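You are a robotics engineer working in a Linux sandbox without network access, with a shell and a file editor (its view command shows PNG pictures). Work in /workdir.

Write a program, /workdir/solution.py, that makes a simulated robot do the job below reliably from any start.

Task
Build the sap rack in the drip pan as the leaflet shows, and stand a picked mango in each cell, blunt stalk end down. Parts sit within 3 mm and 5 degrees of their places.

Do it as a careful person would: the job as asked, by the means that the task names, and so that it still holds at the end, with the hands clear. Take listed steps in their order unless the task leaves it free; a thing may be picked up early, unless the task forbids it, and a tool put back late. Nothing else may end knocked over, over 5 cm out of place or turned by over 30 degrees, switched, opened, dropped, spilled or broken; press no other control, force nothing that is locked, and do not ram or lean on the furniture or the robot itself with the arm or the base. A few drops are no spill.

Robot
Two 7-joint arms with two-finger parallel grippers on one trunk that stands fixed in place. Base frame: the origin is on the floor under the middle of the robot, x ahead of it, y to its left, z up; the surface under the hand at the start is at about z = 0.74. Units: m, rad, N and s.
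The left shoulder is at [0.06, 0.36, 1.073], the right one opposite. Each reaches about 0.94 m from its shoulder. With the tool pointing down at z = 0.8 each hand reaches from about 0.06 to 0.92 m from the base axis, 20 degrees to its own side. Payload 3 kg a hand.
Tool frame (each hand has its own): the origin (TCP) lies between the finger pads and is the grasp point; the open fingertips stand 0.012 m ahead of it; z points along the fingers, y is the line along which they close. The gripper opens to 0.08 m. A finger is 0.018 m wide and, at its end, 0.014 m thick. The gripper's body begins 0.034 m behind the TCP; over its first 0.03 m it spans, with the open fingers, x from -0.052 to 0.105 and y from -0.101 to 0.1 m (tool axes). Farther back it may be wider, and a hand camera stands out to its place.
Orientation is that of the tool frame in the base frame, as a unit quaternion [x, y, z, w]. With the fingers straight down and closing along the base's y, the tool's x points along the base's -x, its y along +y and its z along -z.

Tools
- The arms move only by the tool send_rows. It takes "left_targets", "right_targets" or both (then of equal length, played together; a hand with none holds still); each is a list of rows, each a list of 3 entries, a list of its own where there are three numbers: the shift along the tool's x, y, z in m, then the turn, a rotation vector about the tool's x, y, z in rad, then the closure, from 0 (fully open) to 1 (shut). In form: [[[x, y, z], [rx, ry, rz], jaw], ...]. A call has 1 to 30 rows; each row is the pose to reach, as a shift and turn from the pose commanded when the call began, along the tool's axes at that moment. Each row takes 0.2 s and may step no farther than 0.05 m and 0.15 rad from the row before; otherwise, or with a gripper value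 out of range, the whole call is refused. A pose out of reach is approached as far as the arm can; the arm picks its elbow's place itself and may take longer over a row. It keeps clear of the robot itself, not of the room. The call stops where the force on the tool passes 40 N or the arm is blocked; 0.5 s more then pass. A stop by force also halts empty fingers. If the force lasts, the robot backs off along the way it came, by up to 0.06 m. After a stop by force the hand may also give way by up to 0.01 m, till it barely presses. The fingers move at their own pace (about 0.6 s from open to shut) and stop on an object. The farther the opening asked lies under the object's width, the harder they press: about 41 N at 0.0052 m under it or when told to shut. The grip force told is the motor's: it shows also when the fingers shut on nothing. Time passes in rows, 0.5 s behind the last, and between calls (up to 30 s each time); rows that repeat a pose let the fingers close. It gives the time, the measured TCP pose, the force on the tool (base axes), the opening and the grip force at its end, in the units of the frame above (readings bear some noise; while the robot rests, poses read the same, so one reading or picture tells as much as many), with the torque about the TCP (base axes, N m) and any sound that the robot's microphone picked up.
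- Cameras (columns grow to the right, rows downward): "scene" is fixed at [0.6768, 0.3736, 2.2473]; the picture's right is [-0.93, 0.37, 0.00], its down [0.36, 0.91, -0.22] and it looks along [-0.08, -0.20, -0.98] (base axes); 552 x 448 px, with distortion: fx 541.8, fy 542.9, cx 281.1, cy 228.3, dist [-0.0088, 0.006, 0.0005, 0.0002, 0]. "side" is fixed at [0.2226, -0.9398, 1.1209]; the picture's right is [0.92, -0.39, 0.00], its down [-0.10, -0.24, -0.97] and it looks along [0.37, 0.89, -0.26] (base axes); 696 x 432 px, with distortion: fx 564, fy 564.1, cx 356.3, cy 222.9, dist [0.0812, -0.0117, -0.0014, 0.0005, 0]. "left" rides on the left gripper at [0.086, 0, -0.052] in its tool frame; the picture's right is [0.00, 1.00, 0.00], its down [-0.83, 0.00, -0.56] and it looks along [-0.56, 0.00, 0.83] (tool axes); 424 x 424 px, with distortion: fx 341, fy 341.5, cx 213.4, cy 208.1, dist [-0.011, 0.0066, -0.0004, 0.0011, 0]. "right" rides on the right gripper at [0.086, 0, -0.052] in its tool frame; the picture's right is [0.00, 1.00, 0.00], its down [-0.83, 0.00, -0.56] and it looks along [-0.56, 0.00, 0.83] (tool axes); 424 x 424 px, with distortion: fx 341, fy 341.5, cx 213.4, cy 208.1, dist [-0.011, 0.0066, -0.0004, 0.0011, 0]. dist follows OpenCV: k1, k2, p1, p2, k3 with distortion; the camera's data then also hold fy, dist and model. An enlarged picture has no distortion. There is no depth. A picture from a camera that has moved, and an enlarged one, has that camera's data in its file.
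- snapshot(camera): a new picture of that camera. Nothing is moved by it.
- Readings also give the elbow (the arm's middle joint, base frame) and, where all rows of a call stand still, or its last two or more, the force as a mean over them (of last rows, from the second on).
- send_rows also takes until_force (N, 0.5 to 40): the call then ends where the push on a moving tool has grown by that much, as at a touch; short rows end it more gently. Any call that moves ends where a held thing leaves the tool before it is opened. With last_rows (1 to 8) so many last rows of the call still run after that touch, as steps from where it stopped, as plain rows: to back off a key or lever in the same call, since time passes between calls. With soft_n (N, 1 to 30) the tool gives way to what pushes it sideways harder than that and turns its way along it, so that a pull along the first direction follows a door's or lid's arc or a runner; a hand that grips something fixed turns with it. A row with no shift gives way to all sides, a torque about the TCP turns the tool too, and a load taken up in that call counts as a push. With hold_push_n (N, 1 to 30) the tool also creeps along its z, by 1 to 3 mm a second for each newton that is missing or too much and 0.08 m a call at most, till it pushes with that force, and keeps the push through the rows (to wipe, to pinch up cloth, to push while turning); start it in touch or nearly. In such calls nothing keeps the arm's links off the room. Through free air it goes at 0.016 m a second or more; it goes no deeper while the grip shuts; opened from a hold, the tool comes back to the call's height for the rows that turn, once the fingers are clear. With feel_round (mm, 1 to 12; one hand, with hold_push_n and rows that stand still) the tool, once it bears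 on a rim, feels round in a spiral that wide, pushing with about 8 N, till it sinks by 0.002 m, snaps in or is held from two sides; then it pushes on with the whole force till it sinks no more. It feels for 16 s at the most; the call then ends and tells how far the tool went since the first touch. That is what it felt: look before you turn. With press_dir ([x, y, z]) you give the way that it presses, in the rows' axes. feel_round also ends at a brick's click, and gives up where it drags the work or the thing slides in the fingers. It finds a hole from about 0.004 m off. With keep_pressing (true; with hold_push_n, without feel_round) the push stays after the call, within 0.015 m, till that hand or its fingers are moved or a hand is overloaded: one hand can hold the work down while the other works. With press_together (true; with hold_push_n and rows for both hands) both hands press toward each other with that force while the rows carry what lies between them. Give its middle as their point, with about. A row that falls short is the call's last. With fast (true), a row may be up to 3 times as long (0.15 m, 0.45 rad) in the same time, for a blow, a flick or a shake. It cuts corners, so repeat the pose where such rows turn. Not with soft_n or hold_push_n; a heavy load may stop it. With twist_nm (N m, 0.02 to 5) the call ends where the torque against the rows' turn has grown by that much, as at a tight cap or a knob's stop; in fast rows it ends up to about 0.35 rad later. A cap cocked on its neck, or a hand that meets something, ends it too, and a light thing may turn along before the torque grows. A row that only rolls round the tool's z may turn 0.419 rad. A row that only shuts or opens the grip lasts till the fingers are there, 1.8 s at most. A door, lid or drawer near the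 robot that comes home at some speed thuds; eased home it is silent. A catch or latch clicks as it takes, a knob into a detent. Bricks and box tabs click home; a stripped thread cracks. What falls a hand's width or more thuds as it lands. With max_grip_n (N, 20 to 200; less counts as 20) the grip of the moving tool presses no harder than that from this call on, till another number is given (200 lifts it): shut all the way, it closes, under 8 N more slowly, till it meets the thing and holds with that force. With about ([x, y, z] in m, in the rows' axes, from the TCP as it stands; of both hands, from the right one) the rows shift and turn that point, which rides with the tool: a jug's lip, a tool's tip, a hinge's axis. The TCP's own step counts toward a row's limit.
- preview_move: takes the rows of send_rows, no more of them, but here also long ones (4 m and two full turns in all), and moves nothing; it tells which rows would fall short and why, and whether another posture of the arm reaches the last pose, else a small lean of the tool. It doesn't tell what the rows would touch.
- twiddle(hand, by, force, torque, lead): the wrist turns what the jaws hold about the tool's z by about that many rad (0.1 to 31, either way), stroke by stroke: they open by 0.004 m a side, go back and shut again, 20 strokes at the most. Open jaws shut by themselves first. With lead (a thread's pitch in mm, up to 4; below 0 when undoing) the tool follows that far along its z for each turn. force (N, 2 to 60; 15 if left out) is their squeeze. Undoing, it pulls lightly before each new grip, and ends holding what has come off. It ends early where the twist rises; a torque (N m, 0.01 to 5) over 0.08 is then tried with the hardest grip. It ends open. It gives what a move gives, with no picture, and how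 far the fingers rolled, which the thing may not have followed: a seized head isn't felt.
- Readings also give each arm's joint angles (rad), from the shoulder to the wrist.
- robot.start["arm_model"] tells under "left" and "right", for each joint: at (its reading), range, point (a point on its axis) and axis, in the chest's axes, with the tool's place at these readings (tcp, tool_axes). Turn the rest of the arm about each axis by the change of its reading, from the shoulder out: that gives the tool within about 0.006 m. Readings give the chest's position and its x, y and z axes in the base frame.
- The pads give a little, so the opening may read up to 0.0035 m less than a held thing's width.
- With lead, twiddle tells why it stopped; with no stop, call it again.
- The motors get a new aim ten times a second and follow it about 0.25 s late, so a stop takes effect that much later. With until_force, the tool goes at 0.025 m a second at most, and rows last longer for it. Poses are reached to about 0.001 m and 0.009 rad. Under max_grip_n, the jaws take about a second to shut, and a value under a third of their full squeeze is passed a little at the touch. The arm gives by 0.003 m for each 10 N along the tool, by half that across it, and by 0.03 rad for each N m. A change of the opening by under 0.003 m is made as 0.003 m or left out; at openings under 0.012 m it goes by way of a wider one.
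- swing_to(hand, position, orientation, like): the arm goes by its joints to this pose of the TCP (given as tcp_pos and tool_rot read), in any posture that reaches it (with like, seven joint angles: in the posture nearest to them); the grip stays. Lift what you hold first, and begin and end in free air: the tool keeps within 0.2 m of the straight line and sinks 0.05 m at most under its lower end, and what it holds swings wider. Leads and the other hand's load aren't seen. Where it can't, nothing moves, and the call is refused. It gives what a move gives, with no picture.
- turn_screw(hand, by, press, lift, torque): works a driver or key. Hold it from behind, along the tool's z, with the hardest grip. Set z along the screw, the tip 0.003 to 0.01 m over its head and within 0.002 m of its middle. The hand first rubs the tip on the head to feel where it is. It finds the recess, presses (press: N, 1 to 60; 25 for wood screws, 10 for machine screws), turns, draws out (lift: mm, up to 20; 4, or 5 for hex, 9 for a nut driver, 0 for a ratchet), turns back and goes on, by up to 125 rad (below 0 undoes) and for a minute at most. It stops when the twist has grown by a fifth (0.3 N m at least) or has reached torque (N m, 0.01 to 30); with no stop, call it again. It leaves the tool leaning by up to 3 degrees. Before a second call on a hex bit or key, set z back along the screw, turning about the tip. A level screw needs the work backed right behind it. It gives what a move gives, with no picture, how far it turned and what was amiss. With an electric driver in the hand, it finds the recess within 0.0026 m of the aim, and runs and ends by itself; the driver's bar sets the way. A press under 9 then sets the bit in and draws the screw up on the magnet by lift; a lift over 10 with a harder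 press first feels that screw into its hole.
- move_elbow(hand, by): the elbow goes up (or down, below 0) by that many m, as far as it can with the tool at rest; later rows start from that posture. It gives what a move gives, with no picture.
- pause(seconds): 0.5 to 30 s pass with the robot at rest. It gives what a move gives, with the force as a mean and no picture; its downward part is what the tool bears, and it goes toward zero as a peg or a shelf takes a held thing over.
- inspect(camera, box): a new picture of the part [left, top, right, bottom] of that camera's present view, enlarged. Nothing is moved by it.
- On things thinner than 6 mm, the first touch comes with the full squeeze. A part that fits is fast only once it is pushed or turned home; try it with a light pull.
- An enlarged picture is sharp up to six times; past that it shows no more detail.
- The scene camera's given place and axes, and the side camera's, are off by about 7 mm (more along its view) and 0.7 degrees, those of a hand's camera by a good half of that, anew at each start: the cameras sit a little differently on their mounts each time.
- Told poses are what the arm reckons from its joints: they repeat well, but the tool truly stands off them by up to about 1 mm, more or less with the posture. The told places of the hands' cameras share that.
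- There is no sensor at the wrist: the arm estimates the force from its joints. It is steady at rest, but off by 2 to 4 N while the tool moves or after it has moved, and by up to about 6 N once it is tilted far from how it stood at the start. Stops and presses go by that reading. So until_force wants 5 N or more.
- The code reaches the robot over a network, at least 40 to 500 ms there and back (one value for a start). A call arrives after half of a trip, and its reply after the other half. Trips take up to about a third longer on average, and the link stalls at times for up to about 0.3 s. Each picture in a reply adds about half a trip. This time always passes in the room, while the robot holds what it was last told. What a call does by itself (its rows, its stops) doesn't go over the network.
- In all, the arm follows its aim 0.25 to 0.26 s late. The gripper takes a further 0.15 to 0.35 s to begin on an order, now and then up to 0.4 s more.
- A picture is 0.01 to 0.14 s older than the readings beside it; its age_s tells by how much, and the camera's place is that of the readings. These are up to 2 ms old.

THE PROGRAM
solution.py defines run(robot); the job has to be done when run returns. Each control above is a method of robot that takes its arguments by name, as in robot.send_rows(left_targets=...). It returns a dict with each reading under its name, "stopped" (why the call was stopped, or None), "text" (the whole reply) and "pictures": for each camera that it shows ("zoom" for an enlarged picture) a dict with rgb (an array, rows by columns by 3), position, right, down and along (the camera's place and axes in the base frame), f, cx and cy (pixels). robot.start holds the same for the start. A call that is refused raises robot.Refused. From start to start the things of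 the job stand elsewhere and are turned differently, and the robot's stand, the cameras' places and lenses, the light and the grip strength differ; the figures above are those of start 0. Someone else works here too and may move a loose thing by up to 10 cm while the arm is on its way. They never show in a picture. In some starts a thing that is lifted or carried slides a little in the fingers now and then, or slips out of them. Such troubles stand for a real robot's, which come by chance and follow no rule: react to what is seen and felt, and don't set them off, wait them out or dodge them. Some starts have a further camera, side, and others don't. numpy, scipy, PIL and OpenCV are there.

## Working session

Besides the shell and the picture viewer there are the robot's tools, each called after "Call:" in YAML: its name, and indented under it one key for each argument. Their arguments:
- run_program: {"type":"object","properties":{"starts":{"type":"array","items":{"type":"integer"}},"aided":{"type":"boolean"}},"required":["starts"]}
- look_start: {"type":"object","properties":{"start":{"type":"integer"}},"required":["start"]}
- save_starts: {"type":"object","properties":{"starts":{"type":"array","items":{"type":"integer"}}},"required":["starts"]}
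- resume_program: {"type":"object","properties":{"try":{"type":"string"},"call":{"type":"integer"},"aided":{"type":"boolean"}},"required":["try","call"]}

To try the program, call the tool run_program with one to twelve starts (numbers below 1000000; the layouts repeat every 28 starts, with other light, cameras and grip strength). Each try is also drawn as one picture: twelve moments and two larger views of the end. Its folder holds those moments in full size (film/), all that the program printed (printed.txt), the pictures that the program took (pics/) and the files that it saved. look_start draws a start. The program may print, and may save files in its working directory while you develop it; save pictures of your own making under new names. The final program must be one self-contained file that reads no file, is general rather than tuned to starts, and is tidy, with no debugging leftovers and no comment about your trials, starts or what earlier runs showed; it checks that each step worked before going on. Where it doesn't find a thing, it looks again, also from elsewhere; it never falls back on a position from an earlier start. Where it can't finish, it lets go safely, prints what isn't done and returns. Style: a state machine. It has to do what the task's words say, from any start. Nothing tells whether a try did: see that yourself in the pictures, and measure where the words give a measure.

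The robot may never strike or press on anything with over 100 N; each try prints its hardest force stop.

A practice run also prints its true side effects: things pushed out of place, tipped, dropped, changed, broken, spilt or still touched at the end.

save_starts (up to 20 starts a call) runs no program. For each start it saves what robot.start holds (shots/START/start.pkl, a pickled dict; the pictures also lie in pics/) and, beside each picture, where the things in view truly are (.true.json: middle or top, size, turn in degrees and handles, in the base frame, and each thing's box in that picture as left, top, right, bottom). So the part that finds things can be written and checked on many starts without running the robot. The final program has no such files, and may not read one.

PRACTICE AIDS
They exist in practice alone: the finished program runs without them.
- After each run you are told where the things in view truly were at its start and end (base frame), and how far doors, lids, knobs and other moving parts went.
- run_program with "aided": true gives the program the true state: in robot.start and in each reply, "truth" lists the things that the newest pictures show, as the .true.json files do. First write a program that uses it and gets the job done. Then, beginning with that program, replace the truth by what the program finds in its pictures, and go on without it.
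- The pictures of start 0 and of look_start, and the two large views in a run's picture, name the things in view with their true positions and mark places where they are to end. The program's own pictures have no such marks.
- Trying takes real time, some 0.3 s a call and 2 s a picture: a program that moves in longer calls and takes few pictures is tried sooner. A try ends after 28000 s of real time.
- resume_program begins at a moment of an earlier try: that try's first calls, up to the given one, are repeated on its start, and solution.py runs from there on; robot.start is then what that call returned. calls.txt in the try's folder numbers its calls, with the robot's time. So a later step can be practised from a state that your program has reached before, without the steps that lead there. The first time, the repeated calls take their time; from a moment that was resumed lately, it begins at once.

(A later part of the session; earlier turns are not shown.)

```bash
cd /workdir; cat src/e_room.py
```

```text
# ---------------------------------------------------------------- planning

HOVER = 0.13
HALVES = (0, np.pi)
MEETING_PLACE = shift(0.48, 0, TABLE + 0.32)
AWKWARD = 7.0       # costs of plans
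NO_WAY = 50.0


@dataclass
class Grip:
    """The tool's pose in a thing's frame, the width between the fingers (0: shut), and their play round it."""
    frame: np.ndarray
    width: float
    play: float
    cost: float = 0.0
    askew: np.ndarray = None    # the pose in which the fingers come down, if closing them turns the thing

    def on(self, body, height=0.0):
        """The tool's pose on the thing, or drawn up so far from it without scraping a flat part's sides."""
        if self.askew is not None:
            return shift(z=height) @ body.pose @ self.askew
        tool = body.pose @ self.frame
        return shift(*height * unit(UP - tool[2, 1] * tool[:3, 1])) @ tool


@dataclass
class Goal:
    """Where a thing is to go: a pose on a base (None: the table), and which seat of the rack that is."""
    base: Body
    frame: np.ndarray
    seat: int = None
    cost: float = 0.0

    @property
    def pose(self):
        return self.frame if self.base is None else self.base.pose @ self.frame

    @property
    def resting(self):
        """The thing's pose once it has been let go."""
        return self.pose if self.base else lying_mango(*self.frame[:2, 3], heading(self.frame), self.frame[2, 2] < 0)


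@dataclass
class Plan:
    """An arm takes a thing by a grip and brings it to a goal, if it has one."""
    arm: Arm
    body: Body
    grip: Grip
    goal: Goal
    over_thing: np.ndarray      # the postures above the two ends
    over_goal: np.ndarray
    cost: float


def across_mango(x, lean, flip, under, yaw, roll):
    """The tool's pose with the fingers on both sides of a mango, and the mango's width between them."""
    frame = (shift(x * MM) @ turn(z=5 * DEG) @ turn(x=under) @ turn(z=yaw * DEG) @ turn(x=roll * DEG)
             @ shift(z=0.3 * abs(roll) * MM) @ turn(y=-lean * DEG) @ POINT_DOWN @ turn(z=flip))
    skin = apply(inverse(frame), MANGO.pieces[0][0].points)
    between = skin[(abs(skin[:, ::2] - (0, MM)) < (9 * MM, 8 * MM)).all(axis=1), 1]
    return frame @ shift(y=(between.min() + between.max()) / 2), np.ptp(between)


def mango_grip(x, lean, flip, under, yaw=0, roll=0):
    """Fingers that come down askew turn a mango half way into line. Taken near its tip, it swings or slides."""
    frame, width = across_mango(x, lean, flip, under, yaw / 2, roll)
    askew, breadth = across_mango(x, lean, flip, under, yaw, roll)
    return Grip(frame, width, breadth - width + 12 * MM, (x / 15) ** 4 / 2 + (yaw / 14) ** 2 + abs(roll) / 6, askew)


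def mango_grips(slanted):
    if slanted:
        ways = [mango_grip(*way) for way in product(
            (0, -16, -26), (-20, 0, 20, 38, 48), HALVES, HALVES, span(33, 11), (0, -10, 10, -18, 18))]
        return [way for way in ways if way.width + way.play < Arm.WIDE + 2 * MM]
    stances = ((48, np.pi), (38, np.pi), (26, np.pi), (10, np.pi), (20, 0), (5, 0))
    return [replace(mango_grip(x, lean, flip, under), cost=cost)
            for (x, cost), (lean, flip), under in product(((-15, 0), (-19, 1.5)), stances, HALVES)]


def rod_grips(slanted):
    """The higher grips are for a rod that lies on the table."""
    return [Grip(shift(x * MM) @ turn(y=lean * DEG) @ shift(z=height) @ POINT_DOWN @ turn(z=flip),
                 ROD.thickness, 10 * MM, abs(lean) / 8 + abs(x) / 15 + (height - ROD.grip_height) / MM)
            for x, lean, height, flip in product(span(80 * slanted, 40), span(24, 12),
                                                 (ROD.grip_height, 6.6 * MM), HALVES)]


def face_grips(kind, slanted):
    stances = [(0, 0), (0, 12), (0, 24)]
    if slanted:
        stances += [(x, lean) for x in (20, 44) for lean in (12, 24, 36, 48, 60)]
    return [Grip(shift(side * x * MM, 0, kind.grip_height) @ turn(y=side * lean * DEG) @ POINT_DOWN @ turn(z=flip),
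                 kind.thickness, 10 * MM, min(lean / 8, 2 + lean / 24))
            for (x, lean), side, flip in product(stances, (-1, 1), HALVES) if lean or side > 0]


@cache
def grips(kind, slanted=False):
    """The ways to hold a sort of thing with only the fingers meeting it. Slanted grips are for awkward places."""
    ways = mango_grips(slanted) if kind is MANGO else rod_grips(slanted) if kind is ROD else face_grips(kind, slanted)
    hand = np.array([row for row in hand_balls(0, 1) if row[2] < -0.03])
    return [way for way in ways
            if distances(apply(way.frame, hand[:, :3]), hand[:, 3], kind.slabs, floor=-1) > -0.5 * MM]


def foot_grips(kind):
    """The ways to take a flat part that stands on its head."""
    headlong = shift(z=kind.corners[:, 2].max()) @ turn(y=np.pi)
    return [replace(way, frame=headlong @ way.frame) for way in grips(kind, slanted=True)]


@cache
def edge_grips(kind):
    """The ways to take a part that lies flat, off its middle and with the fingertips short of its lower face.

    An end plate is too wide for the hand, so one finger's corner goes into a deep slot.
    """
    if kind is PLATE:
        stances = [(17 + 3.7 * np.cos(2 * lean * DEG) * np.sign(lean), lean, 3.7 * abs(np.sin(2 * lean * DEG)))
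                   for lean in (45, -45, 32, -32)]
    elif kind is RAIL:
        stances = [(x, lean, 4.2) for x in (52, 88, 35, 110) for lean in (20, 0)]
    else:
        stances = [(49, 20, 4.2), (40, 0, 4.2), (29, 20, 4.2), (20, 0, 4.2)]
    width = (35 if kind is PLATE else 36) * MM
    return [Grip(turn(z=face) @ shift(side * x * MM, (2.5 - depth) * MM, width / 2) @ turn(x=-90 * DEG)
                 @ turn(y=side * lean * DEG) @ shift(-np.sign(side * lean) * 9 * MM, 0, 12.2 * MM) @ POINT_DOWN
                 @ turn(z=flip), width, 10 * MM, rank / 2)
            for (rank, (x, lean, depth)), side, face, flip in product(enumerate(stances), (-1, 1), HALVES, HALVES)]


def presses(body):
    """The ways to set the shut fingertips on a part that lies about flat."""
    return [Grip(inverse(body.pose) @ shift(*body.middle + x * MM * body.pose[:3, 0] + 16 * MM * UP) @ turn(z=yaw * DEG)
                 @ turn(y=lean * DEG) @ POINT_DOWN, 0, 0, (abs(x) + abs(lean)) / 15)
            for x, yaw, lean in product((0, -42, 42), range(0, 360, 30), (0, -20, 20))]


class Room:
    """The things on the table, and the ways of the arms among them."""

    def __init__(self, arms, bodies=()):
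        self.arms, self.bodies = arms, list(bodies)

    def all(self, kind):
        return [body for body in self.bodies if body.kind is kind]

    @property
    def pan(self):
        return self.all(PAN)[0]

    def add(self, body):
        self.bodies.append(body)
        if body.base:
            body.base.riders.append(body)

    def forget(self, body):
        body.rebase(None)
        self.bodies.remove(body)

    def missing(self, kind):
        return len(self.all(kind)) < len(kind.seats)

    def is_new(self, body):
        """Whether it is not just a known thing seen once more."""
        return all(np.linalg.norm(body.middle - other.middle) > 0.015 for other in self.all(body.kind))

    def loose(self, kind):
        return [body for body in self.all(kind) if body.seat is None]

    def free_seats(self, kind):
        taken = [body.seat for body in self.all(kind)]
        return [seat for seat in range(len(kind.seats)) if seat not in taken]

    def steps_left(self):
        return [kind for kind in LEAFLET_ORDER if self.free_seats(kind)]

    def locked(self, kind):
        """Whether parts of a later step are in, so that those of this kind can no longer be moved."""
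        return any(body.seat is not None for later in LEAFLET_ORDER[LEAFLET_ORDER.index(kind) + 1:-1]
                   for body in self.all(later))

    def seat_goals(self, kind, seats):
        """The ways round that a thing can sit. A mango set across the one diagonal of its cell slumps."""
        return [Goal(self.pan, spun(kind.seats[seat], angle * DEG), seat, 5 * ramp(abs(angle % 180 - 135), 48, 10))
                for seat in seats for angle in range(0, 360, 15 if kind is MANGO else 180)]

    def store_of(self, kind):
        return next(body for body in self.bodies if kind in dict(STORES.get(body.kind, ())))

    def empty_slots(self, kind, *leaving):
        """The frames in its store that could take a part of this kind."""
        store = self.store_of(kind)
        slabs = self.slabs(store, *leaving)
        return [frame for meant, frame in STORES[store.kind] if (meant is ROD) == (kind is ROD)
                and distances(apply(store.pose @ frame, kind.balls[:, :3]), 0, slabs) > 6 * MM]

    def slabs(self, *without):
        """The bulk of what is on the table, leaving out these bodies."""
        return [piece for body in self.bodies if body.base not in self.arms and body not in without
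                for piece in body.slabs]

    def obstacles(self, arm):
        """The same with the other arm's load."""
        return self.slabs() + [piece for body in arm.other.riders for piece in body.slabs]

    def rate(self, arm, tools, openings, slabs):
        """The cost of coming straight down to each tool pose (inf: no way), and the posture above it."""
        tools, shut = np.array(tools), hand_balls(0, arm.side)
        balls = shut + np.multiply.outer(openings, hand_balls(1, arm.side) - shut)
        centres = np.einsum("nij,nkj->nki", tools[:, :3, :3], balls[..., :3]) + tools[:, None, :3, 3]
        wrists = tools[:, :3, 3] - 0.21 * tools[:, :3, 2]
        usable = np.linalg.norm(wrists - arm.shoulder, axis=1) < 0.83
        room = np.full(len(tools), 0.02)
        for rise in (0, 0.012, 0.025, 0.04, 0.06):
            room[usable] = np.minimum(room[usable], distances(centres[usable] + rise * UP, shut[:, 3], slabs))
            usable &= room > 0.5 * MM
        costs, postures = np.full(len(tools), np.inf), np.zeros((len(tools), 7))
        if usable.any():
            low, low_cost = arm.chain.solve(tools[usable])
            high, high_cost = arm.chain.follow(shift(z=HOVER) @ tools[usable], low)
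            apart = np.min([distances(*arm.links(low), slabs),
                            distances(*arm.balls(low, arm.WIDE), arm.other.parked, floor=0),
                            distances(*arm.balls(high, arm.WIDE), arm.other.parked)], axis=0)
            costs[usable] = (np.maximum(low_cost, high_cost) + arm.reluctance(high)
                             + 6 * ramp(room[usable], 6 * MM, 0) ** 2
                             + np.where(apart > 0.01, 4 * ramp(apart, 0.05, 0.01), np.inf))
            postures[usable] = high
        return costs, postures

    def plan(self, body, goals, ways=None):
        """The easiest way to bring the thing to one of the goals, or None."""
        if not goals:
            return None
        slabs, best = self.slabs(body), None
        held = isinstance(body.base, Arm)
        if held:
            ways = [Grip(inverse(body.frame), body.base.opening, 10 * MM)]
        ways = ways or grips(body.kind, slanted=goals[0].seat is None)
        for arm in [body.base] if held else self.arms:
            costs, over_thing = np.zeros(1), [None]
            if not held:
                costs, over_thing = self.rate(arm, [way.on(body) for way in ways],
                                              [way.width + way.play for way in ways], slabs)
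            costs += [way.cost for way in ways]
            pairs = [(i, goal) for i in np.argsort(costs)[:16] if np.isfinite(costs[i]) for goal in goals]
            if not pairs:
                continue
            totals, over_goal = self.rate(arm, [goal.pose @ ways[i].frame for i, goal in pairs],
                                          [ways[i].width + 7 * MM for i, _ in pairs], slabs)
            totals += [costs[i] + goal.cost for i, goal in pairs]
            k = totals.argmin()
            if totals[k] < (best.cost if best else np.inf):
                i, goal = pairs[k]
                best = Plan(arm, body, ways[i], goal, over_thing[i], over_goal[k], totals[k])
        return best

    def foreseen(self, kind, filled=()):
        """The room once the steps before this kind's are done and these of its seats are filled."""
        later = Room(self.arms, [b for b in self.bodies if b.kind not in LEAFLET_ORDER or b.seat is not None])
        for earlier in LEAFLET_ORDER[:LEAFLET_ORDER.index(kind)]:
            later.bodies += [Body(earlier, earlier.seats[seat], self.pan) for seat in self.free_seats(earlier)]
        later.bodies += [Body(kind, kind.seats[seat], self.pan) for seat in filled]
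        return later

    def cost_to_seat(self, body, seats, filled=()):
        plan = self.foreseen(body.kind, filled).plan(body, self.seat_goals(body.kind, seats))
        return plan.cost if plan else NO_WAY

    def next_move(self, kind):
        """Plan to fill the next seat from one end of the rack, with a thing that the later seats can spare."""
        loose, free = self.loose(kind), self.free_seats(kind)
        first = ([body for body in loose if body.base in self.arms]
                 or [body for body in loose if body.base is self.pan] or loose)
        options = []
        for seats in [free, free[::-1]][:len(free)]:
            plans = [self.plan(body, self.seat_goals(kind, seats[:1])) if body in first else None for body in loose]
            costs = [[plan.cost if plan else NO_WAY * (1 if body in first else 10)
                      for body, plan in zip(loose, plans)]]
            costs += [[min(self.cost_to_seat(body, [seats[i]], seats[:i]), 2 * AWKWARD) for body in loose]
                      for i in range(1, len(loose))]
            rows, columns = linear_sum_assignment(costs)
            options.append((np.array(costs)[rows, columns].sum(), loose[columns[0]], plans[columns[0]], seats[:1]))
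        _, body, plan, seats = min(options, key=lambda option: option[0])
        if plan is None:
            return next(filter(None, (self.detour(other, seats) for other in [body] + first)), None)
        return plan.cost > AWKWARD and self.detour(body, seats, plan.cost) or plan

    def free_spots(self, body):
        """Places on the table with room for a thing; the best come first."""
        back = self.all(LEAFLET)[0].pose[0, 3]
        spots = grid(back - np.arange(0.16, 0.5, 0.08), self.pan.pose[1, 3] + span(0.48, 0.08), [TABLE + 0.05])
        room = distances(spots[:, None], 0, self.slabs(body), floor=0)
        merit = np.minimum(room, 0.14) - 0.1 * np.linalg.norm(spots - body.pose[:3, 3], axis=1)
        return spots[[i for i in np.argsort(-merit) if room[i] > 0.09][:15], :2]

    def spare_places(self, body):
        """The empty slots of its store or, for a mango, free spots on the table."""
        if body.kind is not MANGO:
            return [Goal(self.store_of(body.kind), spun(frame, angle))
                    for frame, angle in product(self.empty_slots(body.kind, body), HALVES)]
        attitude = turn(x=np.pi * (body.pose[2, 2] < 0))
        if body.base in self.arms:      # the hand stays upright, however the mango has turned in it
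            tool = inverse(body.frame)
            lean = np.clip(np.arcsin(tool[0, 2]), -20 * DEG, 20 * DEG)
            attitude = shift(tool[0, 3]) @ turn(y=-lean) @ POINT_DOWN @ turn(z=np.pi * (tool[0, 0] > 0)) @ body.frame
        return [Goal(None, lying_mango(x, y, np.arctan2(y - arm.shoulder[1], x), False) @ attitude)
                for x, y in self.free_spots(body) for arm in self.arms]

    def detour(self, body, seats, least=NO_WAY):
        """Plan to put a thing down at a place from where it gets to one of the seats at less than this cost."""
        best = None
        for goal in self.spare_places(body):
            plan = self.plan(body, [goal])
            onward = plan and self.cost_to_seat(Body(body.kind, goal.resting), seats)
            if plan and plan.cost + onward < least:
                best, least = plan, plan.cost + onward
                if onward < AWKWARD / 2:
                    break
        return best

    def rescue(self, body):
        """Plan to bring a fallen part to its seat or its store; failing that, to get it off the table at all."""
        due = self.free_seats(body.kind) if body.kind is self.steps_left()[0] else []
        seats = self.seat_goals(body.kind, due)
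        plan = (self.plan(body, seats) or self.plan(body, self.spare_places(body))
                or self.plan(body, seats, grips(body.kind, slanted=True)))
        if plan or body.kind is ROD:
            return plan
        return self.pick_up(body, self.slabs(body)) or self.drag_clear(body)

    def pick_up(self, body, slabs):
        """Plan to take a flat part in a way that only serves to pass it to the other hand."""
        ways, plans = edge_grips(body.kind) + foot_grips(body.kind), []
        for arm in self.arms:
            costs, postures = self.rate(arm, [way.on(body, 2.5 * MM) for way in ways],
                                        [way.width + way.play for way in ways], slabs)
            plans += [Plan(arm, body, way, None, posture, None, cost + way.cost)
                      for way, posture, cost in zip(ways, postures, costs) if np.isfinite(cost)]
        return min(plans, key=lambda plan: plan.cost, default=None)

    def drag_clear(self, body):
        """Plan to draw a part that lies about flat to a place where the fingers can get at its edges."""
        normal = body.pose[:3, 1] * np.sign(body.pose[2, 1])
        if normal[2] < np.cos(40 * DEG):
            return None
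        foot = (*body.middle[:2], body.corners[:, 2].min() + body.kind.thickness / 2)
        flat = shift(*foot) @ turn(*np.cross(normal, UP)) @ shift(*-body.middle) @ body.pose
        slabs, centres, goals = self.slabs(body), apply(body.pose, body.kind.balls[:, :3]), []
        for length, bearing in product((0.03, 0.06, 0.09), np.arange(0, 360, 30) * DEG):
            way = length * np.array([np.cos(bearing), np.sin(bearing), 0])
            room = distances(centres + np.linspace(0 * way, way, 20)[:, None], 0, slabs, floor=0)
            onward = (room.min() > min(room[0], 4 * MM) - 2 * MM
                      and self.pick_up(Body(body.kind, shift(*way) @ flat), slabs))
            if onward:
                goals.append(Goal(None, shift(*way) @ body.pose, cost=onward.cost + 20 * length))
        return self.plan(body, goals, presses(body))

    def second_grip(self, body):
        """The best grip for the free hand on a held part, clear of the hand that holds it."""
        giver, ways = body.base, grips(body.kind, slanted=True)
        held, free = hand_balls(giver.opening + 0.01, giver.side), hand_balls(0.025, -giver.side)
        rooms = np.array([min(clearance((apply(body.frame @ way.frame @ shift(z=-back), free[:, :3]), free[:, 3]),
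                                        (held[:, :3], held[:, 3])) for back in (0, 0.02, 0.05)) for way in ways])
        costs = [way.cost for way in ways] + 8 * ramp(rooms, 0.02, 0.005) + np.where(rooms > 0.005, 0, np.inf)
        if not np.isfinite(costs.min()):
            raise Setback(f"the other hand has no room to take the {body.kind.name}")
        return ways[costs.argmin()]

    def meet(self, body, grip):
        """Bring a held part into free air, and the other hand up to it, ready to take it by this grip."""
        giver, taker = body.base, body.base.other
        places = np.array([MEETING_PLACE @ turn(z=yaw) @ turn(y=pitch) @ turn(x=roll) for yaw, pitch, roll
                           in grid(range(0, 360, 30), (-30, 0, 30), (-75, -45, -15, 15, 45, 75)) * DEG])
        costs, postures = 0, []
        for arm, tools in ((giver, places @ inverse(body.frame)), (taker, places @ grip.frame)):
            near, near_cost = arm.chain.solve(tools)
            far, far_cost = arm.chain.follow(tools @ shift(z=-HOVER), near)
            crossed = ramp(arm.side * (tools @ shift(z=-2 * HOVER))[:, 1, 3], 0.12, 0)
            costs = costs + np.maximum(near_cost, far_cost) + arm.reluctance(far) + 2 * AWKWARD * crossed
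            postures.append(np.stack([near, far], axis=1))
        for i in [i for i in np.argsort(costs) if np.isfinite(costs[i])]:
            giving, taking = postures[0][i, :1], postures[1][i]
            balls = giver.balls(giving, giver.opening, giver.load()), taker.balls(taking, taker.opening)
            if min(*clearance(balls[0], taker.links(taking)), *clearance(balls[1], giver.links(giving)),
                   *distances(*balls[0], self.slabs()), *distances(*balls[1], self.slabs())) > 0.05:
                self.travel(giver, giving[0])
                self.travel(taker, taking[1])
                return
        raise Setback(f"the hands can't meet to pass the {body.kind.name}")

    def route(self, arm, posture):
        """The postures by which the arm gets to this one, over whatever stands in the way."""
        slabs, load, chain = self.obstacles(arm), arm.load(), arm.chain
        other = arm.other.balls(arm.other.joints[None], arm.other.opening)

        def room(start, end):
            centres, radii = arm.balls(np.linspace(start, end, 40), arm.opening, load)
            return min(distances(centres, radii, slabs).min(), clearance((centres, radii), other).min() if load else 1)

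        ends = np.array([arm.joints, posture])
        least = min(0.034, *(room(end, end) for end in ends)) - 4 * MM
        for wanted, (rise, back) in product((0.06, least) if load else (least,),
                                            ((0, 0), (0.06, 0), (0.12, 0.04), (0.2, 0.1), (0.3, 0.2))):
            up, over = ends if not rise else np.clip(
                chain.follow(shift(-back, 0, rise) @ chain.forward(ends)[0], ends)[0],
                chain.low + 0.15, chain.high - 0.15)
            legs = [(a, b, needed) for a, b, needed in ((ends[0], up, least), (up, over, wanted), (over, posture, least))
                    if abs(b - a).max() > 0.02]
            if all(room(a, b) > needed for a, b, needed in legs):
                return [stop for a, b, _ in legs for stop in np.linspace(a, b, int(abs(b - a).max() / 1.5) + 2)[1:]]
        raise NoWay(f"the {arm.name} arm has no clear way")

    def travel(self, arm, posture):
        try:
            for stop in self.route(arm, posture):
                arm.swing(stop)
        except Setback:
            arm.grudges.append((posture, 2 * AWKWARD))
            raise

    def visit(self, arm, tools, costs=0.0, reserved=()):
        """Take the arm to the easiest of the tool poses. Gives whether any could be reached."""
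        postures, strain = arm.chain.solve(np.array(tools))
        balls = arm.balls(postures, arm.opening, arm.load())
        room = np.minimum(distances(*balls, self.obstacles(arm)),
                          distances(*balls, arm.other.bulk(arm.other.joints) + list(reserved)))
        costs = (costs + strain + 0.2 * abs(postures - arm.joints).max(axis=1)
                 + np.where(room > 0.03, 2 * ramp(room, 0.08, 0.03), np.inf))
        for _ in range(3):
            best = (costs + arm.reluctance(postures)).argmin()
            if not np.isfinite(costs[best]):
                break
            try:
                self.travel(arm, postures[best])
                return True
            except NoWay:
                costs[best] = np.inf
        return False

    def watch(self, holder, point):
        """Bring the other camera to where it sees the holder's load from the side, down to this point."""
        arm, tools, costs = holder.other, [], []
        lowered = holder.chain.follow((shift(z=-HOVER) @ holder.pose)[None], holder.joints[None])[0][0]
        centres, radii = holder.links(np.array([holder.joints, lowered]))
        for bearing, dip, roll in product(range(0, 360, 15), (15, 30, 45), range(0, 360, 90)):
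            camera = turn(z=bearing * DEG) @ turn(x=-(90 + dip) * DEG) @ turn(z=roll * DEG)
            squareness = abs(camera[:3, 2] @ holder.pose[:3, 1])
            tool = arm.aim(camera @ inverse(arm.mount), point + HOVER / 3 * UP, 0.38)
            sight = np.linspace(point + HOVER / 2 * UP, (tool @ arm.mount)[:3, 3], 8)
            if squareness > 0.45 and (np.linalg.norm(sight[:, None, None] - centres, axis=-1) > radii + 0.04).all():
                tools.append(tool)
                costs.append(8 * (1 - squareness))
        arm.set_opening(arm.WIDE)
        return bool(tools) and self.visit(arm, tools, np.array(costs), holder.bulk(lowered))

    def overlook(self, arm, body, side=0):
        """Bring the camera over a long thing, or to one side of it, so that it lies across the picture."""
        tools, costs = [], []
        for roll, lean in product((-120, -90, -60, 60, 90, 120), (30, 20, 10) if side else (0,)):
            sway = -side * lean * DEG - np.sign(roll) * 28 * DEG * abs(side)
            rotation = turn(z=heading(body.pose)) @ turn(x=sway) @ turn(z=roll * DEG) @ POINT_DOWN
            tools.append(arm.aim(rotation, body.pose[:3, 3] + 0.06 * UP, 0.34 if side else 0.3))
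            costs.append(abs(side) * (abs(roll) == 90) - lean / 10)
        return self.visit(arm, tools, np.array(costs))

    def park(self, arm):
        if gap(arm.pose, arm.chain.forward(arm.rest[None])[0][0])[0] > 0.01:
            self.travel(arm, arm.rest)
```

```bash
cd /workdir; sed -n 1,330p src/f_job.py
```

```text
# ---------------------------------------------------------------- the job

CERTAIN, SURE, UNSURE, FAINT = 0.55, 0.45, 0.3, 0.15    # shares of a thing's outline that a fit has confirmed
TOUCH = 8                                               # N
IN_STORE = leeway(2, 0.5, 0.3, 1.5, 0.3, 0.5)
IN_RACK = leeway(2, 2, 3, 2, 2, 2)
IN_PLACE = leeway(0.7, 0.7, 0.7, 0.5, 0.5, 0.5)
IN_SLOTS = leeway(0.01, 0.3, 3, 0.01, 2, 0.1)
LYING = leeway(10, 10, 0.5, 0.2, 0.5, 8)
ANYHOW = leeway(5, 5, 5, 10, 10, 10)
UNMOVED = leeway(1.5, 1.5, 0.4, 0.1, 0.1, 0.4)
IN_HAND = {MANGO: leeway(3, 1, 3, 3, 5, 3), ROD: leeway(2, 0.15, 1, 0.01, 2, 0.2)}
BY_ITS_EDGES = leeway(2, 2, 2, 3, 2, 5)
FLAT_IN_HAND = leeway(2, 0.15, 2, 0.3, 2, 0.2)


def seat_of(body):
    """The number of the seat that a thing in the pan's frame sits well in, or None."""
    for seat, frame in enumerate(body.kind.seats):
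        middle = body.kind.corners.mean(axis=0)
        off = apply(body.frame, middle) - apply(frame, middle)
        along, across = (body.frame[:3, :2] * frame[:3, :2]).sum(axis=0)
        if body.kind is MANGO:
            sits = abs(off[:2]).max() < 18 * MM and abs(off[2]) < 12 * MM and along > np.cos(28 * DEG)
        elif body.kind is ROD:
            sits = np.linalg.norm(off) < 4.5 * MM and abs(along) > np.cos(1.4 * DEG)
        else:
            sits = np.linalg.norm(off) < 3 * MM and min(abs(along), abs(across)) > np.cos(4.5 * DEG)
        if sits:
            return seat
    return None


class State(Enum):
    SURVEY = auto()
    CALIBRATE = auto()
    TAKE_STOCK = auto()
    CHOOSE = auto()
    APPROACH = auto()
    GRASP = auto()
    DRAG = auto()
    HAND_OVER = auto()
    CARRY = auto()
    INSERT = auto()
    LAY_DOWN = auto()
    RELEASE = auto()
    CHECK = auto()
    INSPECT = auto()
    RECOVER = auto()
    FINISH = auto()
    DONE = auto()


class Job:
    """The state machine. Each state is the method of its name and gives the next state."""
    MOST_SETBACKS, MOST_PLANS = 12, 50

    def __init__(self, robot):
        self.arms = Link(robot).arms
        self.room = Room(self.arms)
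        self.plan = self.backdrop = None
        self.views = []
        self.doubtful = []      # loose things that the rack may wall in
        self.amiss = []         # parts that sit badly under others
        self.calibrated = self.watching = False
        self.setbacks = self.plans = self.failed_inserts = 0

    def run(self):
        state = State.SURVEY
        while state is not State.DONE:
            try:
                state = getattr(self, state.name.lower())()
            except Setback as setback:
                print(f"{state.name.lower()}: {setback}")
                self.setbacks += 1
                state = State.RECOVER if self.setbacks <= self.MOST_SETBACKS else State.FINISH

    @property
    def pan(self):
        return self.room.pan

    @property
    def free_arms(self):
        return [arm for arm in self.arms if not arm.riders]

    def take_turn(self, arm):
        """Get the other arm out of this one's way."""
        self.room.park(arm.other)

    # ------------------------------------------------------------ finding things

    def survey(self):
        """Look the table over from above, from other places after each setback, and find what stands on it."""
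        self.views = []
        wander = 0.04 * np.sin(self.setbacks * np.array([2.0, 1.3, 0]))
        spots = [(0.45, 0.36), (0.72, 0.36), (0.72, 0.1), (0.45, 0.1)]
        if len(self.free_arms) == 1:
            spots += [(0.45, -0.16), (0.72, -0.16)]
        for arm in self.free_arms[::-1]:
            self.take_turn(arm)
            arm.set_opening(arm.WIDE if self.calibrated else arm.HALF_OPEN)
            tools = [arm.aim(turn(y=12 * DEG) @ POINT_DOWN, wander + (x, arm.side * y, TABLE), 0.56) for x, y in spots]
            views = [arm.look() for tool in tools if self.room.visit(arm, [tool])]
            if not views:
                raise Setback(f"the {arm.name} camera can't be brought over the table")
            if not self.calibrated:
                arm.cast = colour_cast([view.picture for view in views])
                for view in views:
                    view.classify()
                find_mount(views)
            self.views += views
        if self.calibrated:
            return State.TAKE_STOCK
        self.room.bodies, table = [], TableMap(self.views)
        for kind in FIXTURES:
            self.find_fixture(kind, table)
        return State.CALIBRATE

    def best_views(self, body, count=2):
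        def off_centre(view):
            return np.linalg.norm(view.project(body.corners)[0] - view.centre + (0, 40), axis=1).max()

        return sorted(self.views, key=off_centre)[:count]

    def lock_on(self, body, views):
        """Fit a thing that is roughly placed on the table. Its parallel edges can be mistaken for each other."""
        search(body, nearby(body, 15 * MM, 6 * DEG, 3 * MM), views, self.room.bodies)
        starts = [body.frame @ shift(x * MM) for x in ((0, -6, 6) if body.kind is PAN else (0,))]
        return best_fit(body, ON_TABLE, starts, views, self.room.bodies)

    def find_fixture(self, kind, table):
        body = Body(kind, np.eye(4))
        body.riders = [Body(part, frame, body) for part, frame in STORES.get(kind, ())]
        yaws = np.arange(*{PAN: (0, 180), LEAFLET: (-120, -60)}.get(kind, (0, 360)), 3) * DEG
        results = []
        for x, y, yaw in table.find(*FOOTPRINTS[kind], 3, yaws, apart=0.02):
            body.frame = level(x, y, TABLE, yaw)
            results.append((self.lock_on(body, self.best_views(body)), body.frame))
        share, body.frame = max(results, key=lambda result: result[0], default=(0, body.frame))
        if share < UNSURE:
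            raise Setback(f"the {kind.name} was not found")
        self.room.bodies += [body] + body.riders

    def calibrate(self):
        """Find how each camera sits on its hand, from all round the parts that wait near it."""
        stores = self.room.all(STAND) + self.room.all(REST)
        for arm in self.arms:
            self.take_turn(arm)
            store = max(stores, key=lambda body: arm.side * body.pose[1, 3])
            views = []
            for roll in (-70, 0, 70):
                tools = [arm.aim(turn(z=(roll + extra) * DEG) @ turn(y=12 * DEG) @ POINT_DOWN,
                                 store.pose[:3, 3] + 0.04 * UP, 0.3) for extra in (0, -0.4 * roll)]
                if any(self.room.visit(arm, [tool]) for tool in tools):
                    views.append(arm.look())
            if not views:
                raise Setback(f"the {arm.name} camera can't be brought over the {store.kind.name}")
            for reaches in (COARSE, ROUGH, ROUGH, ROUGH):
                search(store, nearby(store, 8 * MM, 2 * DEG, 2 * MM), views, self.room.bodies)
                if fit({store: ON_TABLE}, views, self.room.bodies, reaches, calibrate=True)[store] > 0.7:
                    break
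            views += [view for view in self.views if view.arm is arm]
            shares = fit({store: ON_TABLE, self.pan: ON_TABLE}, views, self.room.bodies, calibrate=True)
            if shares[store] < SURE:
                raise Setback(f"the {arm.name} camera could not be calibrated")
        self.calibrated = True
        return State.TAKE_STOCK

    def take_stock(self):
        """Find everything in the survey's views: where it was before or, failing that, where it can have got to."""
        room, table = self.room, TableMap(self.views)
        for kind in FIXTURES:
            self.follow_fixture(*room.all(kind))
        rack_views = self.close_views(self.pan)
        self.examine_rack(rack_views)
        for body in [body for kind in LEAFLET_ORDER for body in room.loose(kind)]:
            if body.base is None or (body.base not in self.arms + [self.pan]
                                     and self.find_in_slot(body, self.best_views(body)) < SURE):
                room.forget(body)
        self.find_mangoes(table, (0,))
        self.find_in_rack(rack_views)
        for kind in filter(room.missing, PARTS):
            self.find_parts(kind, rack_views + self.close_views(room.store_of(kind)))
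        self.find_mangoes(table, (0.09, 0.06, 0.03))
        self.doubtful = [body for kind in LEAFLET_ORDER for body in room.loose(kind)]
        return State.CHOOSE

    def follow_fixture(self, body):
        """Find a thing again that may have been pushed aside. An empty store can't be told from the table."""
        if not body.pieces():
            return
        before = body.frame
        results = [(self.lock_on(body, self.best_views(body)), body.frame)]
        if results[0][0] < SURE:
            body.frame = before
            search(body, nearby(body, 0.13, 45 * DEG, 8 * MM), self.best_views(body), self.room.bodies)
            results.append((self.lock_on(body, self.best_views(body)), body.frame))
        share, body.frame = max(results, key=lambda result: result[0])
        if share < UNSURE:
            body.frame = before
            if body.kind not in STORES:
                raise Setback(f"the {body.kind.name} was not found")

    def find_in_slot(self, body, views):
        """Measure a part in its slot of a store, and give the share."""
        places = slid(body, body.pose, 45 * MM, 0, 0) if body.kind is ROD else rocked(body)
        return trace(body, IN_STORE, places, views, self.room.bodies)

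    def find_parts(self, kind, close_views):
        """Find missing parts in the slots of their store or, with more proof, wherever they have fallen."""
        room, leaflet = self.room, self.room.all(LEAFLET)[0]
        while room.missing(kind):
            found = []
            for frame in room.empty_slots(kind):
                body = Body(kind, frame, room.store_of(kind))
                share = self.find_in_slot(body, self.best_views(body) + close_views)
                if share > SURE:
                    found.append((share + 0.1, body))
            views = self.views + close_views
            for frame in (RodHunt(views, room.bodies) if kind is ROD else Hunt(kind, views, room.bodies)).best():
                body = Body(kind, frame)
                share = fit({body: ANYHOW}, self.best_views(body) + close_views, room.bodies)[body]
                body.frame = shift(z=max(TABLE - body.corners[:, 2].min(), 0)) @ body.frame
                if (share > (UNSURE if kind is ROD else CERTAIN)
                        and distances(body.middle[None], 0, leaflet.slabs, floor=0) > 0.01):
                    found.append((share, body))
            if not found:
                return
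            room.add(max(found, key=lambda result: result[0])[1])

    def find_in_rack(self, views):
        """Find what has fallen into a seat of the step at hand."""
        room = self.room
        for kind in room.steps_left()[:1]:
            for seat in room.free_seats(kind):
                body = Body(kind, kind.seats[seat], self.pan)
                if kind is MANGO and room.missing(kind):
                    best_fit(body, ANYHOW, [goal.frame for goal in room.seat_goals(kind, [seat])[::2]],
                             views, room.bodies)
                needed = SURE if kind is MANGO else CERTAIN
                if room.missing(kind) and self.review(body, views) > needed and room.is_new(body):
                    room.add(body)

    def find_mangoes(self, table, rises):
        """Find the mangoes that lie on the table or, having fallen on something, so far above it."""
        footprint, height = FOOTPRINTS[MANGO]
        for rise in rises:
            for x, y, yaw in table.find(footprint, height + rise, 12, np.arange(0, 180, 10) * DEG):
                body = Body(MANGO, shift(z=rise) @ lying_mango(x, y, yaw, False))
                if (self.room.missing(MANGO) and distances(body.middle[None], 0, self.room.slabs(), floor=0) > 0.01
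                        and self.identify(body, self.best_views(body), tilted=rise > 0) > SURE):
                    self.room.add(body)

    def identify(self, mango, views, tilted=False):
        """Find which way round a mango lies, near where it is thought to be. Gives the share."""
        scene, start, starts = self.room.bodies, mango.frame, []
        for end, flipped in product((0, np.pi), (False, True)):
            mango.frame = lying_mango(*start[:2, 3], heading(start) + end, flipped)
            frames, shifts, blur = nearby(mango, 24 * MM, 45 * DEG, 4 * MM)
            if tilted:
                frames = [pose(frame[:3, :3], start[:3, 3]) @ turn(y=pitch)
                          for frame in frames[::3] for pitch in span(75 * DEG, 15 * DEG)]
                shifts = grid(*[span(18 * MM, 6 * MM)] * 3)
            search(mango, (frames, shifts, blur), views, scene)
            starts.append(mango.frame)
        return best_fit(mango, ANYHOW if tilted else LYING, starts, views, scene)

    def close_views(self, body):
        """Views of the pan or a store from over each of its two sides, by the hand that is free and nearest."""
        arm = max(self.free_arms, key=lambda arm: arm.side * body.pose[1, 3])
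        self.take_turn(arm)
        arm.set_opening(arm.WIDE)
        return [arm.look() for side in (-1, 1) if self.room.overlook(arm, body, side)]

    def examine_rack(self, views):
        """Measure the pan and what is in it, but for the rods that were seen to go in: they hardly show."""
        room, self.amiss = self.room, []
        if not views or self.lock_on(self.pan, views) < SURE:
            raise Setback("the drip pan is not seen where it was")
        for body in [body for body in self.pan.riders if body.kind is not ROD or body.seat is None]:
            seat, frame = body.seat, body.frame
            gone = self.review(body, views) < (CERTAIN if seat is None else FAINT)
            if seat is not None and room.locked(body.kind):
                if gone or body.seat is None:
                    self.amiss.append(body)
                body.seat, body.frame = seat, frame
            elif gone:
                room.forget(body)

    def review(self, body, views):
        """Measure a thing in the rack, and give the share. Only a clear sight changes what is thought of it."""
        before = body.frame
        if body.kind is MANGO:
            freedom, places = ANYHOW, leaning(body)
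        elif body.kind is ROD:
            freedom, places = IN_SLOTS, slid(body, body.pose, 0, 35 * MM, 13 * DEG)
        else:
            freedom, places = IN_RACK, slid(body, body.pose, 15 * MM, 20 * MM, 9 * DEG)
        share = trace(body, freedom, places, views, self.room.bodies)
        if share <= SURE:
            body.frame = before
        elif body.seat is None or body.kind not in FLAT_PARTS or self.has_moved(body, before, views):
            body.seat = seat_of(body)
        if body.seat is not None and body.kind is not MANGO:
            body.frame = body.kind.seats[body.seat]
        return share

    def has_moved(self, body, before, views):
        """Whether a part's new frame fits clearly better than its old one. Seen edge on, it fits anywhere."""
        others = [other for other in self.room.bodies if other is not body]
        old, new = (fit({probe: IN_PLACE}, views, others, FINE)[probe]
                    for probe in (Body(body.kind, frame, body.base) for frame in (before, body.frame)))
        return new > old + 0.08

    def confirm(self, body, freedom, views):
        """Fit a thing to new pictures; it has to be about where it was thought to be."""
        before = body.frame
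        if fit({body: freedom}, views, self.room.bodies)[body] < (UNSURE + SURE) / 2:
            body.frame = before
            raise Setback(f"the {body.kind.name} is not where it was")
        for view in views:
            view.told = view.tool

    # ------------------------------------------------------------ planning

    def choose(self):
        """Plan the next step of the leaflet; but first deal with what is held, has fallen or would be walled in."""
        room, self.plan = self.room, None
        self.plans += 1
        kinds = room.steps_left()
```

```bash
cd /workdir; sed -n 331,620p src/f_job.py; cat build.sh
```

```text
        if not kinds:
            return State.INSPECT
        if self.plans > self.MOST_PLANS:
            return State.FINISH
        for body in [body for arm in self.arms for body in arm.riders]:
            if body.kind is kinds[0] and self.failed_inserts < 2:
                self.plan = room.next_move(body.kind)
            self.plan = (self.plan or room.detour(body, room.free_seats(body.kind))
                         or room.plan(body, room.spare_places(body)))
            if not self.plan and body.kind not in FLAT_PARTS:
                raise Setback(f"there is no way to put the {body.kind.name} down")
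            return State.CARRY if self.plan else State.HAND_OVER
        fallen = sorted((body for kind in PARTS for body in room.all(kind) if body.base is None),
                        key=lambda body: -body.middle[2])
        self.plan = next(filter(None, map(room.rescue, fallen)), None)
        if self.plan:
            return State.APPROACH
        if not room.loose(kinds[0]):
            raise Setback(f"one {kinds[0].name} is missing")
        self.doubtful = [body for body in self.doubtful if body.kind in kinds[1:]
                         and room.cost_to_seat(body, room.free_seats(body.kind)) > 2 * AWKWARD]
        detours = (room.detour(body, room.free_seats(body.kind)) for body in self.doubtful)
        self.plan = next(filter(None, detours), None) or room.next_move(kinds[0])
        if not self.plan:
            raise Setback(f"there is no way to bring the next {kinds[0].name} to the rack")
        return State.APPROACH

    # ------------------------------------------------------------ taking a thing

    def approach(self):
        """Come down over the thing, measuring it on the way. If it lies otherwise than planned, plan anew."""
        arm, body, grip = self.plan.arm, self.plan.body, self.plan.grip
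        planned = body.pose
        self.take_turn(arm)
        arm.set_opening(grip.width + grip.play)
        self.room.travel(arm, self.plan.over_thing)
        for height in (HOVER, 0.05):
            arm.glide(grip.on(body, height))
            self.measure_target(body, [arm.look((body.base or body).corners)])
            distance, angle = gap(planned, body.pose)
            if distance > 10 * MM or angle > 10 * DEG or not arm.reaches(grip.on(body)):
                arm.glide(shift(z=HOVER - height) @ arm.pose)
                return State.CHOOSE
        return State.GRASP if grip.width else State.DRAG

    def measure_target(self, body, views):
        scene = self.room.bodies
        if body.base:
            self.confirm(body.base, ON_TABLE, views)
        if body.kind is ROD:
            if body.base is not self.pan:   # in the rack, it shows no more from above than the slots tell
                fit({body: IN_STORE}, views, scene, FINE)
        elif body.base and body.base is not self.pan:
            if self.find_in_slot(body, views) < CERTAIN:
                raise Setback(f"the {body.kind.name} is not in its slot")
        elif body.kind in FLAT_PARTS:
            self.confirm(body, IN_RACK if body.base else ANYHOW, views)
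        elif body.base or body.pose[2, 3] > TABLE + 0.03:
            self.confirm(body, ANYHOW, views)
        else:
            if body.kind is MANGO and fit({body: LYING}, views, scene)[body] < 0.7:
                self.identify(body, views)
            self.confirm(body, LYING, views)

    def grasp(self):
        """Close the fingers on the thing and lift it straight out."""
        arm, body, grip = self.plan.arm, self.plan.body, self.plan.grip
        tool, lifted, near, high = (grip.on(body, height) for height in (0, 0.025, 0.04, HOVER))
        arm.settle(near)
        arm.glide(tool, 5 * MM, until_force=TOUCH)
        arm.settle(tool)
        arm.take(body, grip)
        self.failed_inserts = 0
        arm.glide(lifted, 5 * MM, until_force=2 * TOUCH)
        arm.glide(high)
        return State.CARRY if self.plan.goal else State.HAND_OVER

    def drag(self):
        """Press the shut fingertips on a fallen part, draw it out into the open and look where it has got to."""
        arm, body, grip = self.plan.arm, self.plan.body, self.plan.grip
        arm.glide(grip.on(body, 0.02))
        if not arm.line(grip.on(body, -0.01), 2.5 * MM, until_force=TOUCH):
            raise Setback(f"the fingertips did not meet the {body.kind.name}")
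        arm.line(self.plan.goal.pose @ inverse(body.pose) @ arm.pose, 4 * MM, hold_push_n=TOUCH)
        arm.glide(shift(z=HOVER) @ arm.pose)
        return State.SURVEY

    def hand_over(self):
        """Pass a part that can't be put anywhere as it is held to the other hand, which takes it by its faces."""
        (body,) = [body for arm in self.arms for body in arm.riders]
        giver, taker, grip = body.base, body.base.other, self.room.second_grip(body)
        self.take_turn(giver)
        taker.set_opening(grip.width + 2 * grip.play)
        self.room.meet(body, grip)
        for back in (HOVER, 0.05):
            taker.glide(grip.on(body) @ shift(z=-back), 0.01)
            places = slid(body, giver.pose, 10 * MM, 5 * MM, 30 * DEG)
            if not giver.holds or trace(body, BY_ITS_EDGES, places, [taker.look()], self.room.bodies) < UNSURE:
                raise Setback(f"the {body.kind.name} is not seen in the {giver.name} hand")
        taker.settle(grip.on(body) @ shift(z=-0.03))
        taker.glide(grip.on(body), 5 * MM, until_force=TOUCH)
        taker.take(body, grip)
        self.failed_inserts = 0
        self.withdraw(giver)
        return State.CHOOSE

    # ------------------------------------------------------------ placing it

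    def tool_at_goal(self, height=0.0):
        return shift(z=height) @ self.plan.goal.pose @ inverse(self.plan.body.frame)

    def look_at_load(self):
        """Pictures of the thing in the hand and of its goal, from that hand and from the watching one."""
        arm, body, goal = self.plan.arm, self.plan.body, self.plan.goal
        views = [arm.look()]
        if self.watching:
            views.append(arm.other.look(np.r_[body.corners, apply(goal.pose, body.kind.corners)], 0.04))
        return views

    def telling(self, views):
        """A rod mirrors what is round it: its outline shows only in how it changes the watcher's picture."""
        if self.plan.body.kind is not ROD:
            return views
        return [view.changes(self.backdrop) for view in views if view.arm is not self.plan.arm]

    def keep_hold(self):
        arm, body = self.plan.arm, self.plan.body
        if not arm.holds:
            raise Setback(f"the {body.kind.name} has slipped out of the fingers")
        if body.kind is MANGO:
            arm.tighten()

    def measure_load(self):
        """Find how the thing lies in the fingers, and where its goal is."""
        arm, body, goal = self.plan.arm, self.plan.body, self.plan.goal
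        self.keep_hold()
        views = self.look_at_load()
        if goal.base.pieces() and (self.watching or body.kind is not MANGO):
            self.confirm(goal.base, UNMOVED, views)
        views = self.telling(views)
        load = Body(GRIPPED_MANGO if body.kind is MANGO else body.kind, body.frame, arm)
        scene = [other for other in self.room.bodies if other is not body]
        places = slid(load, arm.pose, 20 * MM, 15 * MM, (81 if body.kind is MANGO else 45) * DEG)
        if views and trace(load, IN_HAND.get(body.kind, FLAT_IN_HAND), places, views, scene) > UNSURE:
            body.frame = load.frame

    def carry(self):
        """Bring the thing over its goal. If it has shifted in the fingers, plan anew."""
        arm, body, goal = self.plan.arm, self.plan.body, self.plan.goal
        self.keep_hold()
        self.take_turn(arm)
        self.room.travel(arm, self.plan.over_goal)
        arm.glide(self.tool_at_goal(HOVER))
        if goal.base is None:
            return State.LAY_DOWN
        self.watching = self.room.watch(arm, apply(goal.pose, body.kind.corners).mean(axis=0))
        if body.kind is ROD:
            self.backdrop = self.look_at_load()[-1]
            return State.INSERT
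        self.measure_load()
        distance, angle = gap(inverse(body.frame), self.plan.grip.frame)
        return State.CHOOSE if distance > 5 * MM or angle > 5 * DEG else State.INSERT

    def insert(self):
        """Lower the thing into its place; where it lands on an edge, try again a little aside."""
        arm, body, goal = self.plan.arm, self.plan.body, self.plan.goal
        entry = body.kind.entry
        self.failed_inserts += 1
        for aside in (0, 1, -1, 2, -2):
            arm.glide(self.tool_at_goal(entry + 8 * MM))
            self.measure_load()
            place = goal.pose @ shift(aside * MM * (body.kind is not MANGO))
            arm.settle(shift(z=entry + 4 * MM) @ place @ inverse(body.frame))
            way = [place @ step for step in body.kind.way_in if goal.base is self.pan]
            if all(map(self.lower, way + [shift(z=-0.7 * MM) @ place])):
                return State.RELEASE
            arm.glide(shift(z=0.01) @ arm.pose, 5 * MM)
        raise Setback(f"the {body.kind.name} does not go into its place")

    def lower(self, place):
        """Lead the load to this pose till it meets something. Gives whether it got down far enough."""
        arm, body = self.plan.arm, self.plan.body
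        arm.line(place @ inverse(body.frame), 2.5 * MM, until_force=TOUCH)
        return body.pose[2, 3] - place[2, 3] < (7 if body.kind is MANGO else 2.7) * MM

    def lay_down(self):
        """Lower a mango onto the table. If it hangs tilted, the table turns it back between the fingers."""
        arm, tool = self.plan.arm, self.tool_at_goal()
        self.keep_hold()
        arm.line(shift(z=-2 * MM) @ tool, 5 * MM, until_force=TOUCH)
        if gap(arm.pose, tool)[0] > 16 * MM:
            raise Setback("the mango does not come to lie on the table")
        return State.RELEASE

    def release(self):
        """Open the fingers and draw them straight up."""
        arm, body, goal = self.plan.arm, self.plan.body, self.plan.goal
        body.rebase(goal.base)
        body.seat = goal.seat
        self.doubtful = [other for other in self.doubtful if other is not body]
        if goal.seat is None or body.kind is not MANGO:
            body.pose = goal.resting
        arm.set_opening(arm.opening + 0.01)
        arm.glide(shift(z=0.04) @ arm.pose, 5 * MM, until_force=TOUCH)
        arm.glide(shift(z=HOVER - 0.04) @ arm.pose)
        return State.CHECK if goal.base is self.pan else State.CHOOSE

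    def check(self):
        """See that the thing sits in its seat. If it sits badly, it counts as loose and is taken again."""
        arm, body = self.plan.arm, self.plan.body
        views = self.look_at_load()
        self.take_turn(arm)
        if self.room.overlook(arm, self.pan):
            views.insert(0, arm.look())
        self.confirm(self.pan, UNMOVED, views)
        views = self.telling(views)
        if views and self.review(body, views) < UNSURE:
            body.seat = None
            raise Setback(f"the {body.kind.name} is not seen in its place")
        return State.CHOOSE

    # ------------------------------------------------------------ trouble and the end

    def inspect(self):
        """See that all still sits as it should."""
        self.examine_rack(self.close_views(self.pan))
        if any(self.room.missing(kind) for kind in LEAFLET_ORDER):
            raise Setback("something has left the rack")
        return State.CHOOSE if self.room.steps_left() else State.FINISH

    def recover(self):
        """Back away from the trouble, so as to look at everything anew."""
        if self.plan:
            self.plan.arm.grudges += [(posture, 2) for posture in (self.plan.over_thing, self.plan.over_goal)
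                                      if posture is not None]
            self.plan = None
        for arm in self.arms:
            self.withdraw(arm)
        return State.SURVEY

    def withdraw(self, arm):
        """Forget a load that is gone, let go of anything else, and get clear of the other hand and the things."""
        if arm.riders and not arm.holds:
            self.room.forget(*arm.riders)
        if not arm.riders and arm.squeeze > 1.5:
            arm.set_opening(arm.opening + 0.01)
        if not arm.riders and gap(arm.pose, arm.other.pose)[0] < 1.2 * HOVER:
            arm.line(arm.pose @ shift(z=-HOVER), 0.01, until_force=2 * TOUCH)
        rise = TABLE + 0.24 - arm.pose[2, 3]
        if rise > 0.01:
            arm.line(shift(z=min(rise, HOVER)) @ arm.pose, 0.01, until_force=2 * TOUCH)

    def set_down(self, arm, body):
        """Let go of a load once it rests on something: in a spare place, or anywhere on the table."""
        room = self.room
        self.take_turn(arm)
        plan = room.plan(body, room.spare_places(body))
        spare = [shift(z=HOVER) @ plan.goal.pose @ inverse(body.frame)] if plan else []
        anywhere = [pose(arm.pose[:3, :3], (x, y, TABLE + 2 * HOVER)) for x, y in room.free_spots(body)]
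        any(room.visit(arm, tools) for tools in (spare, anywhere) if tools)
        drop = body.corners[:, 2].min() - TABLE + 0.02
        if not arm.line(shift(z=-drop) @ arm.pose, 5 * MM, until_force=TOUCH):
            raise Setback(f"there is nothing to set the {body.kind.name} down on")
        body.rebase(None)
        self.withdraw(arm)

    def finish(self):
        """Leave the hands empty and clear, and tell what is not done."""
        for arm in self.arms:
            with suppress(Setback):
                self.withdraw(arm)
                for body in list(arm.riders):
                    self.set_down(arm, body)
        for arm in self.arms:
            with suppress(Setback):
                self.room.park(arm)
        undone = [kind.name for kind in LEAFLET_ORDER for _ in self.room.free_seats(kind)]
        undone += [body.kind.name for body in self.amiss]
        print(f"Not seen in place: {', '.join(undone)}." if undone else "The rack is built and the mangoes stand in it.")
        return State.DONE


def run(robot):
    Job(robot).run()
#!/bin/bash
# ./build.sh [debug]
cd /workdir
cat src/[a-z]_*.py > dev/lib.py
if [ "$1" = debug ]; then cat src/[a-z]_*.py dev/debug.py > solution.py; else cat src/[a-z]_*.py > solution.py; fi
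cat src/[a-z]_*.py dev/debug.py > dev/libd.py
python3 -c "import ast;ast.parse(open('solution.py').read())"
```

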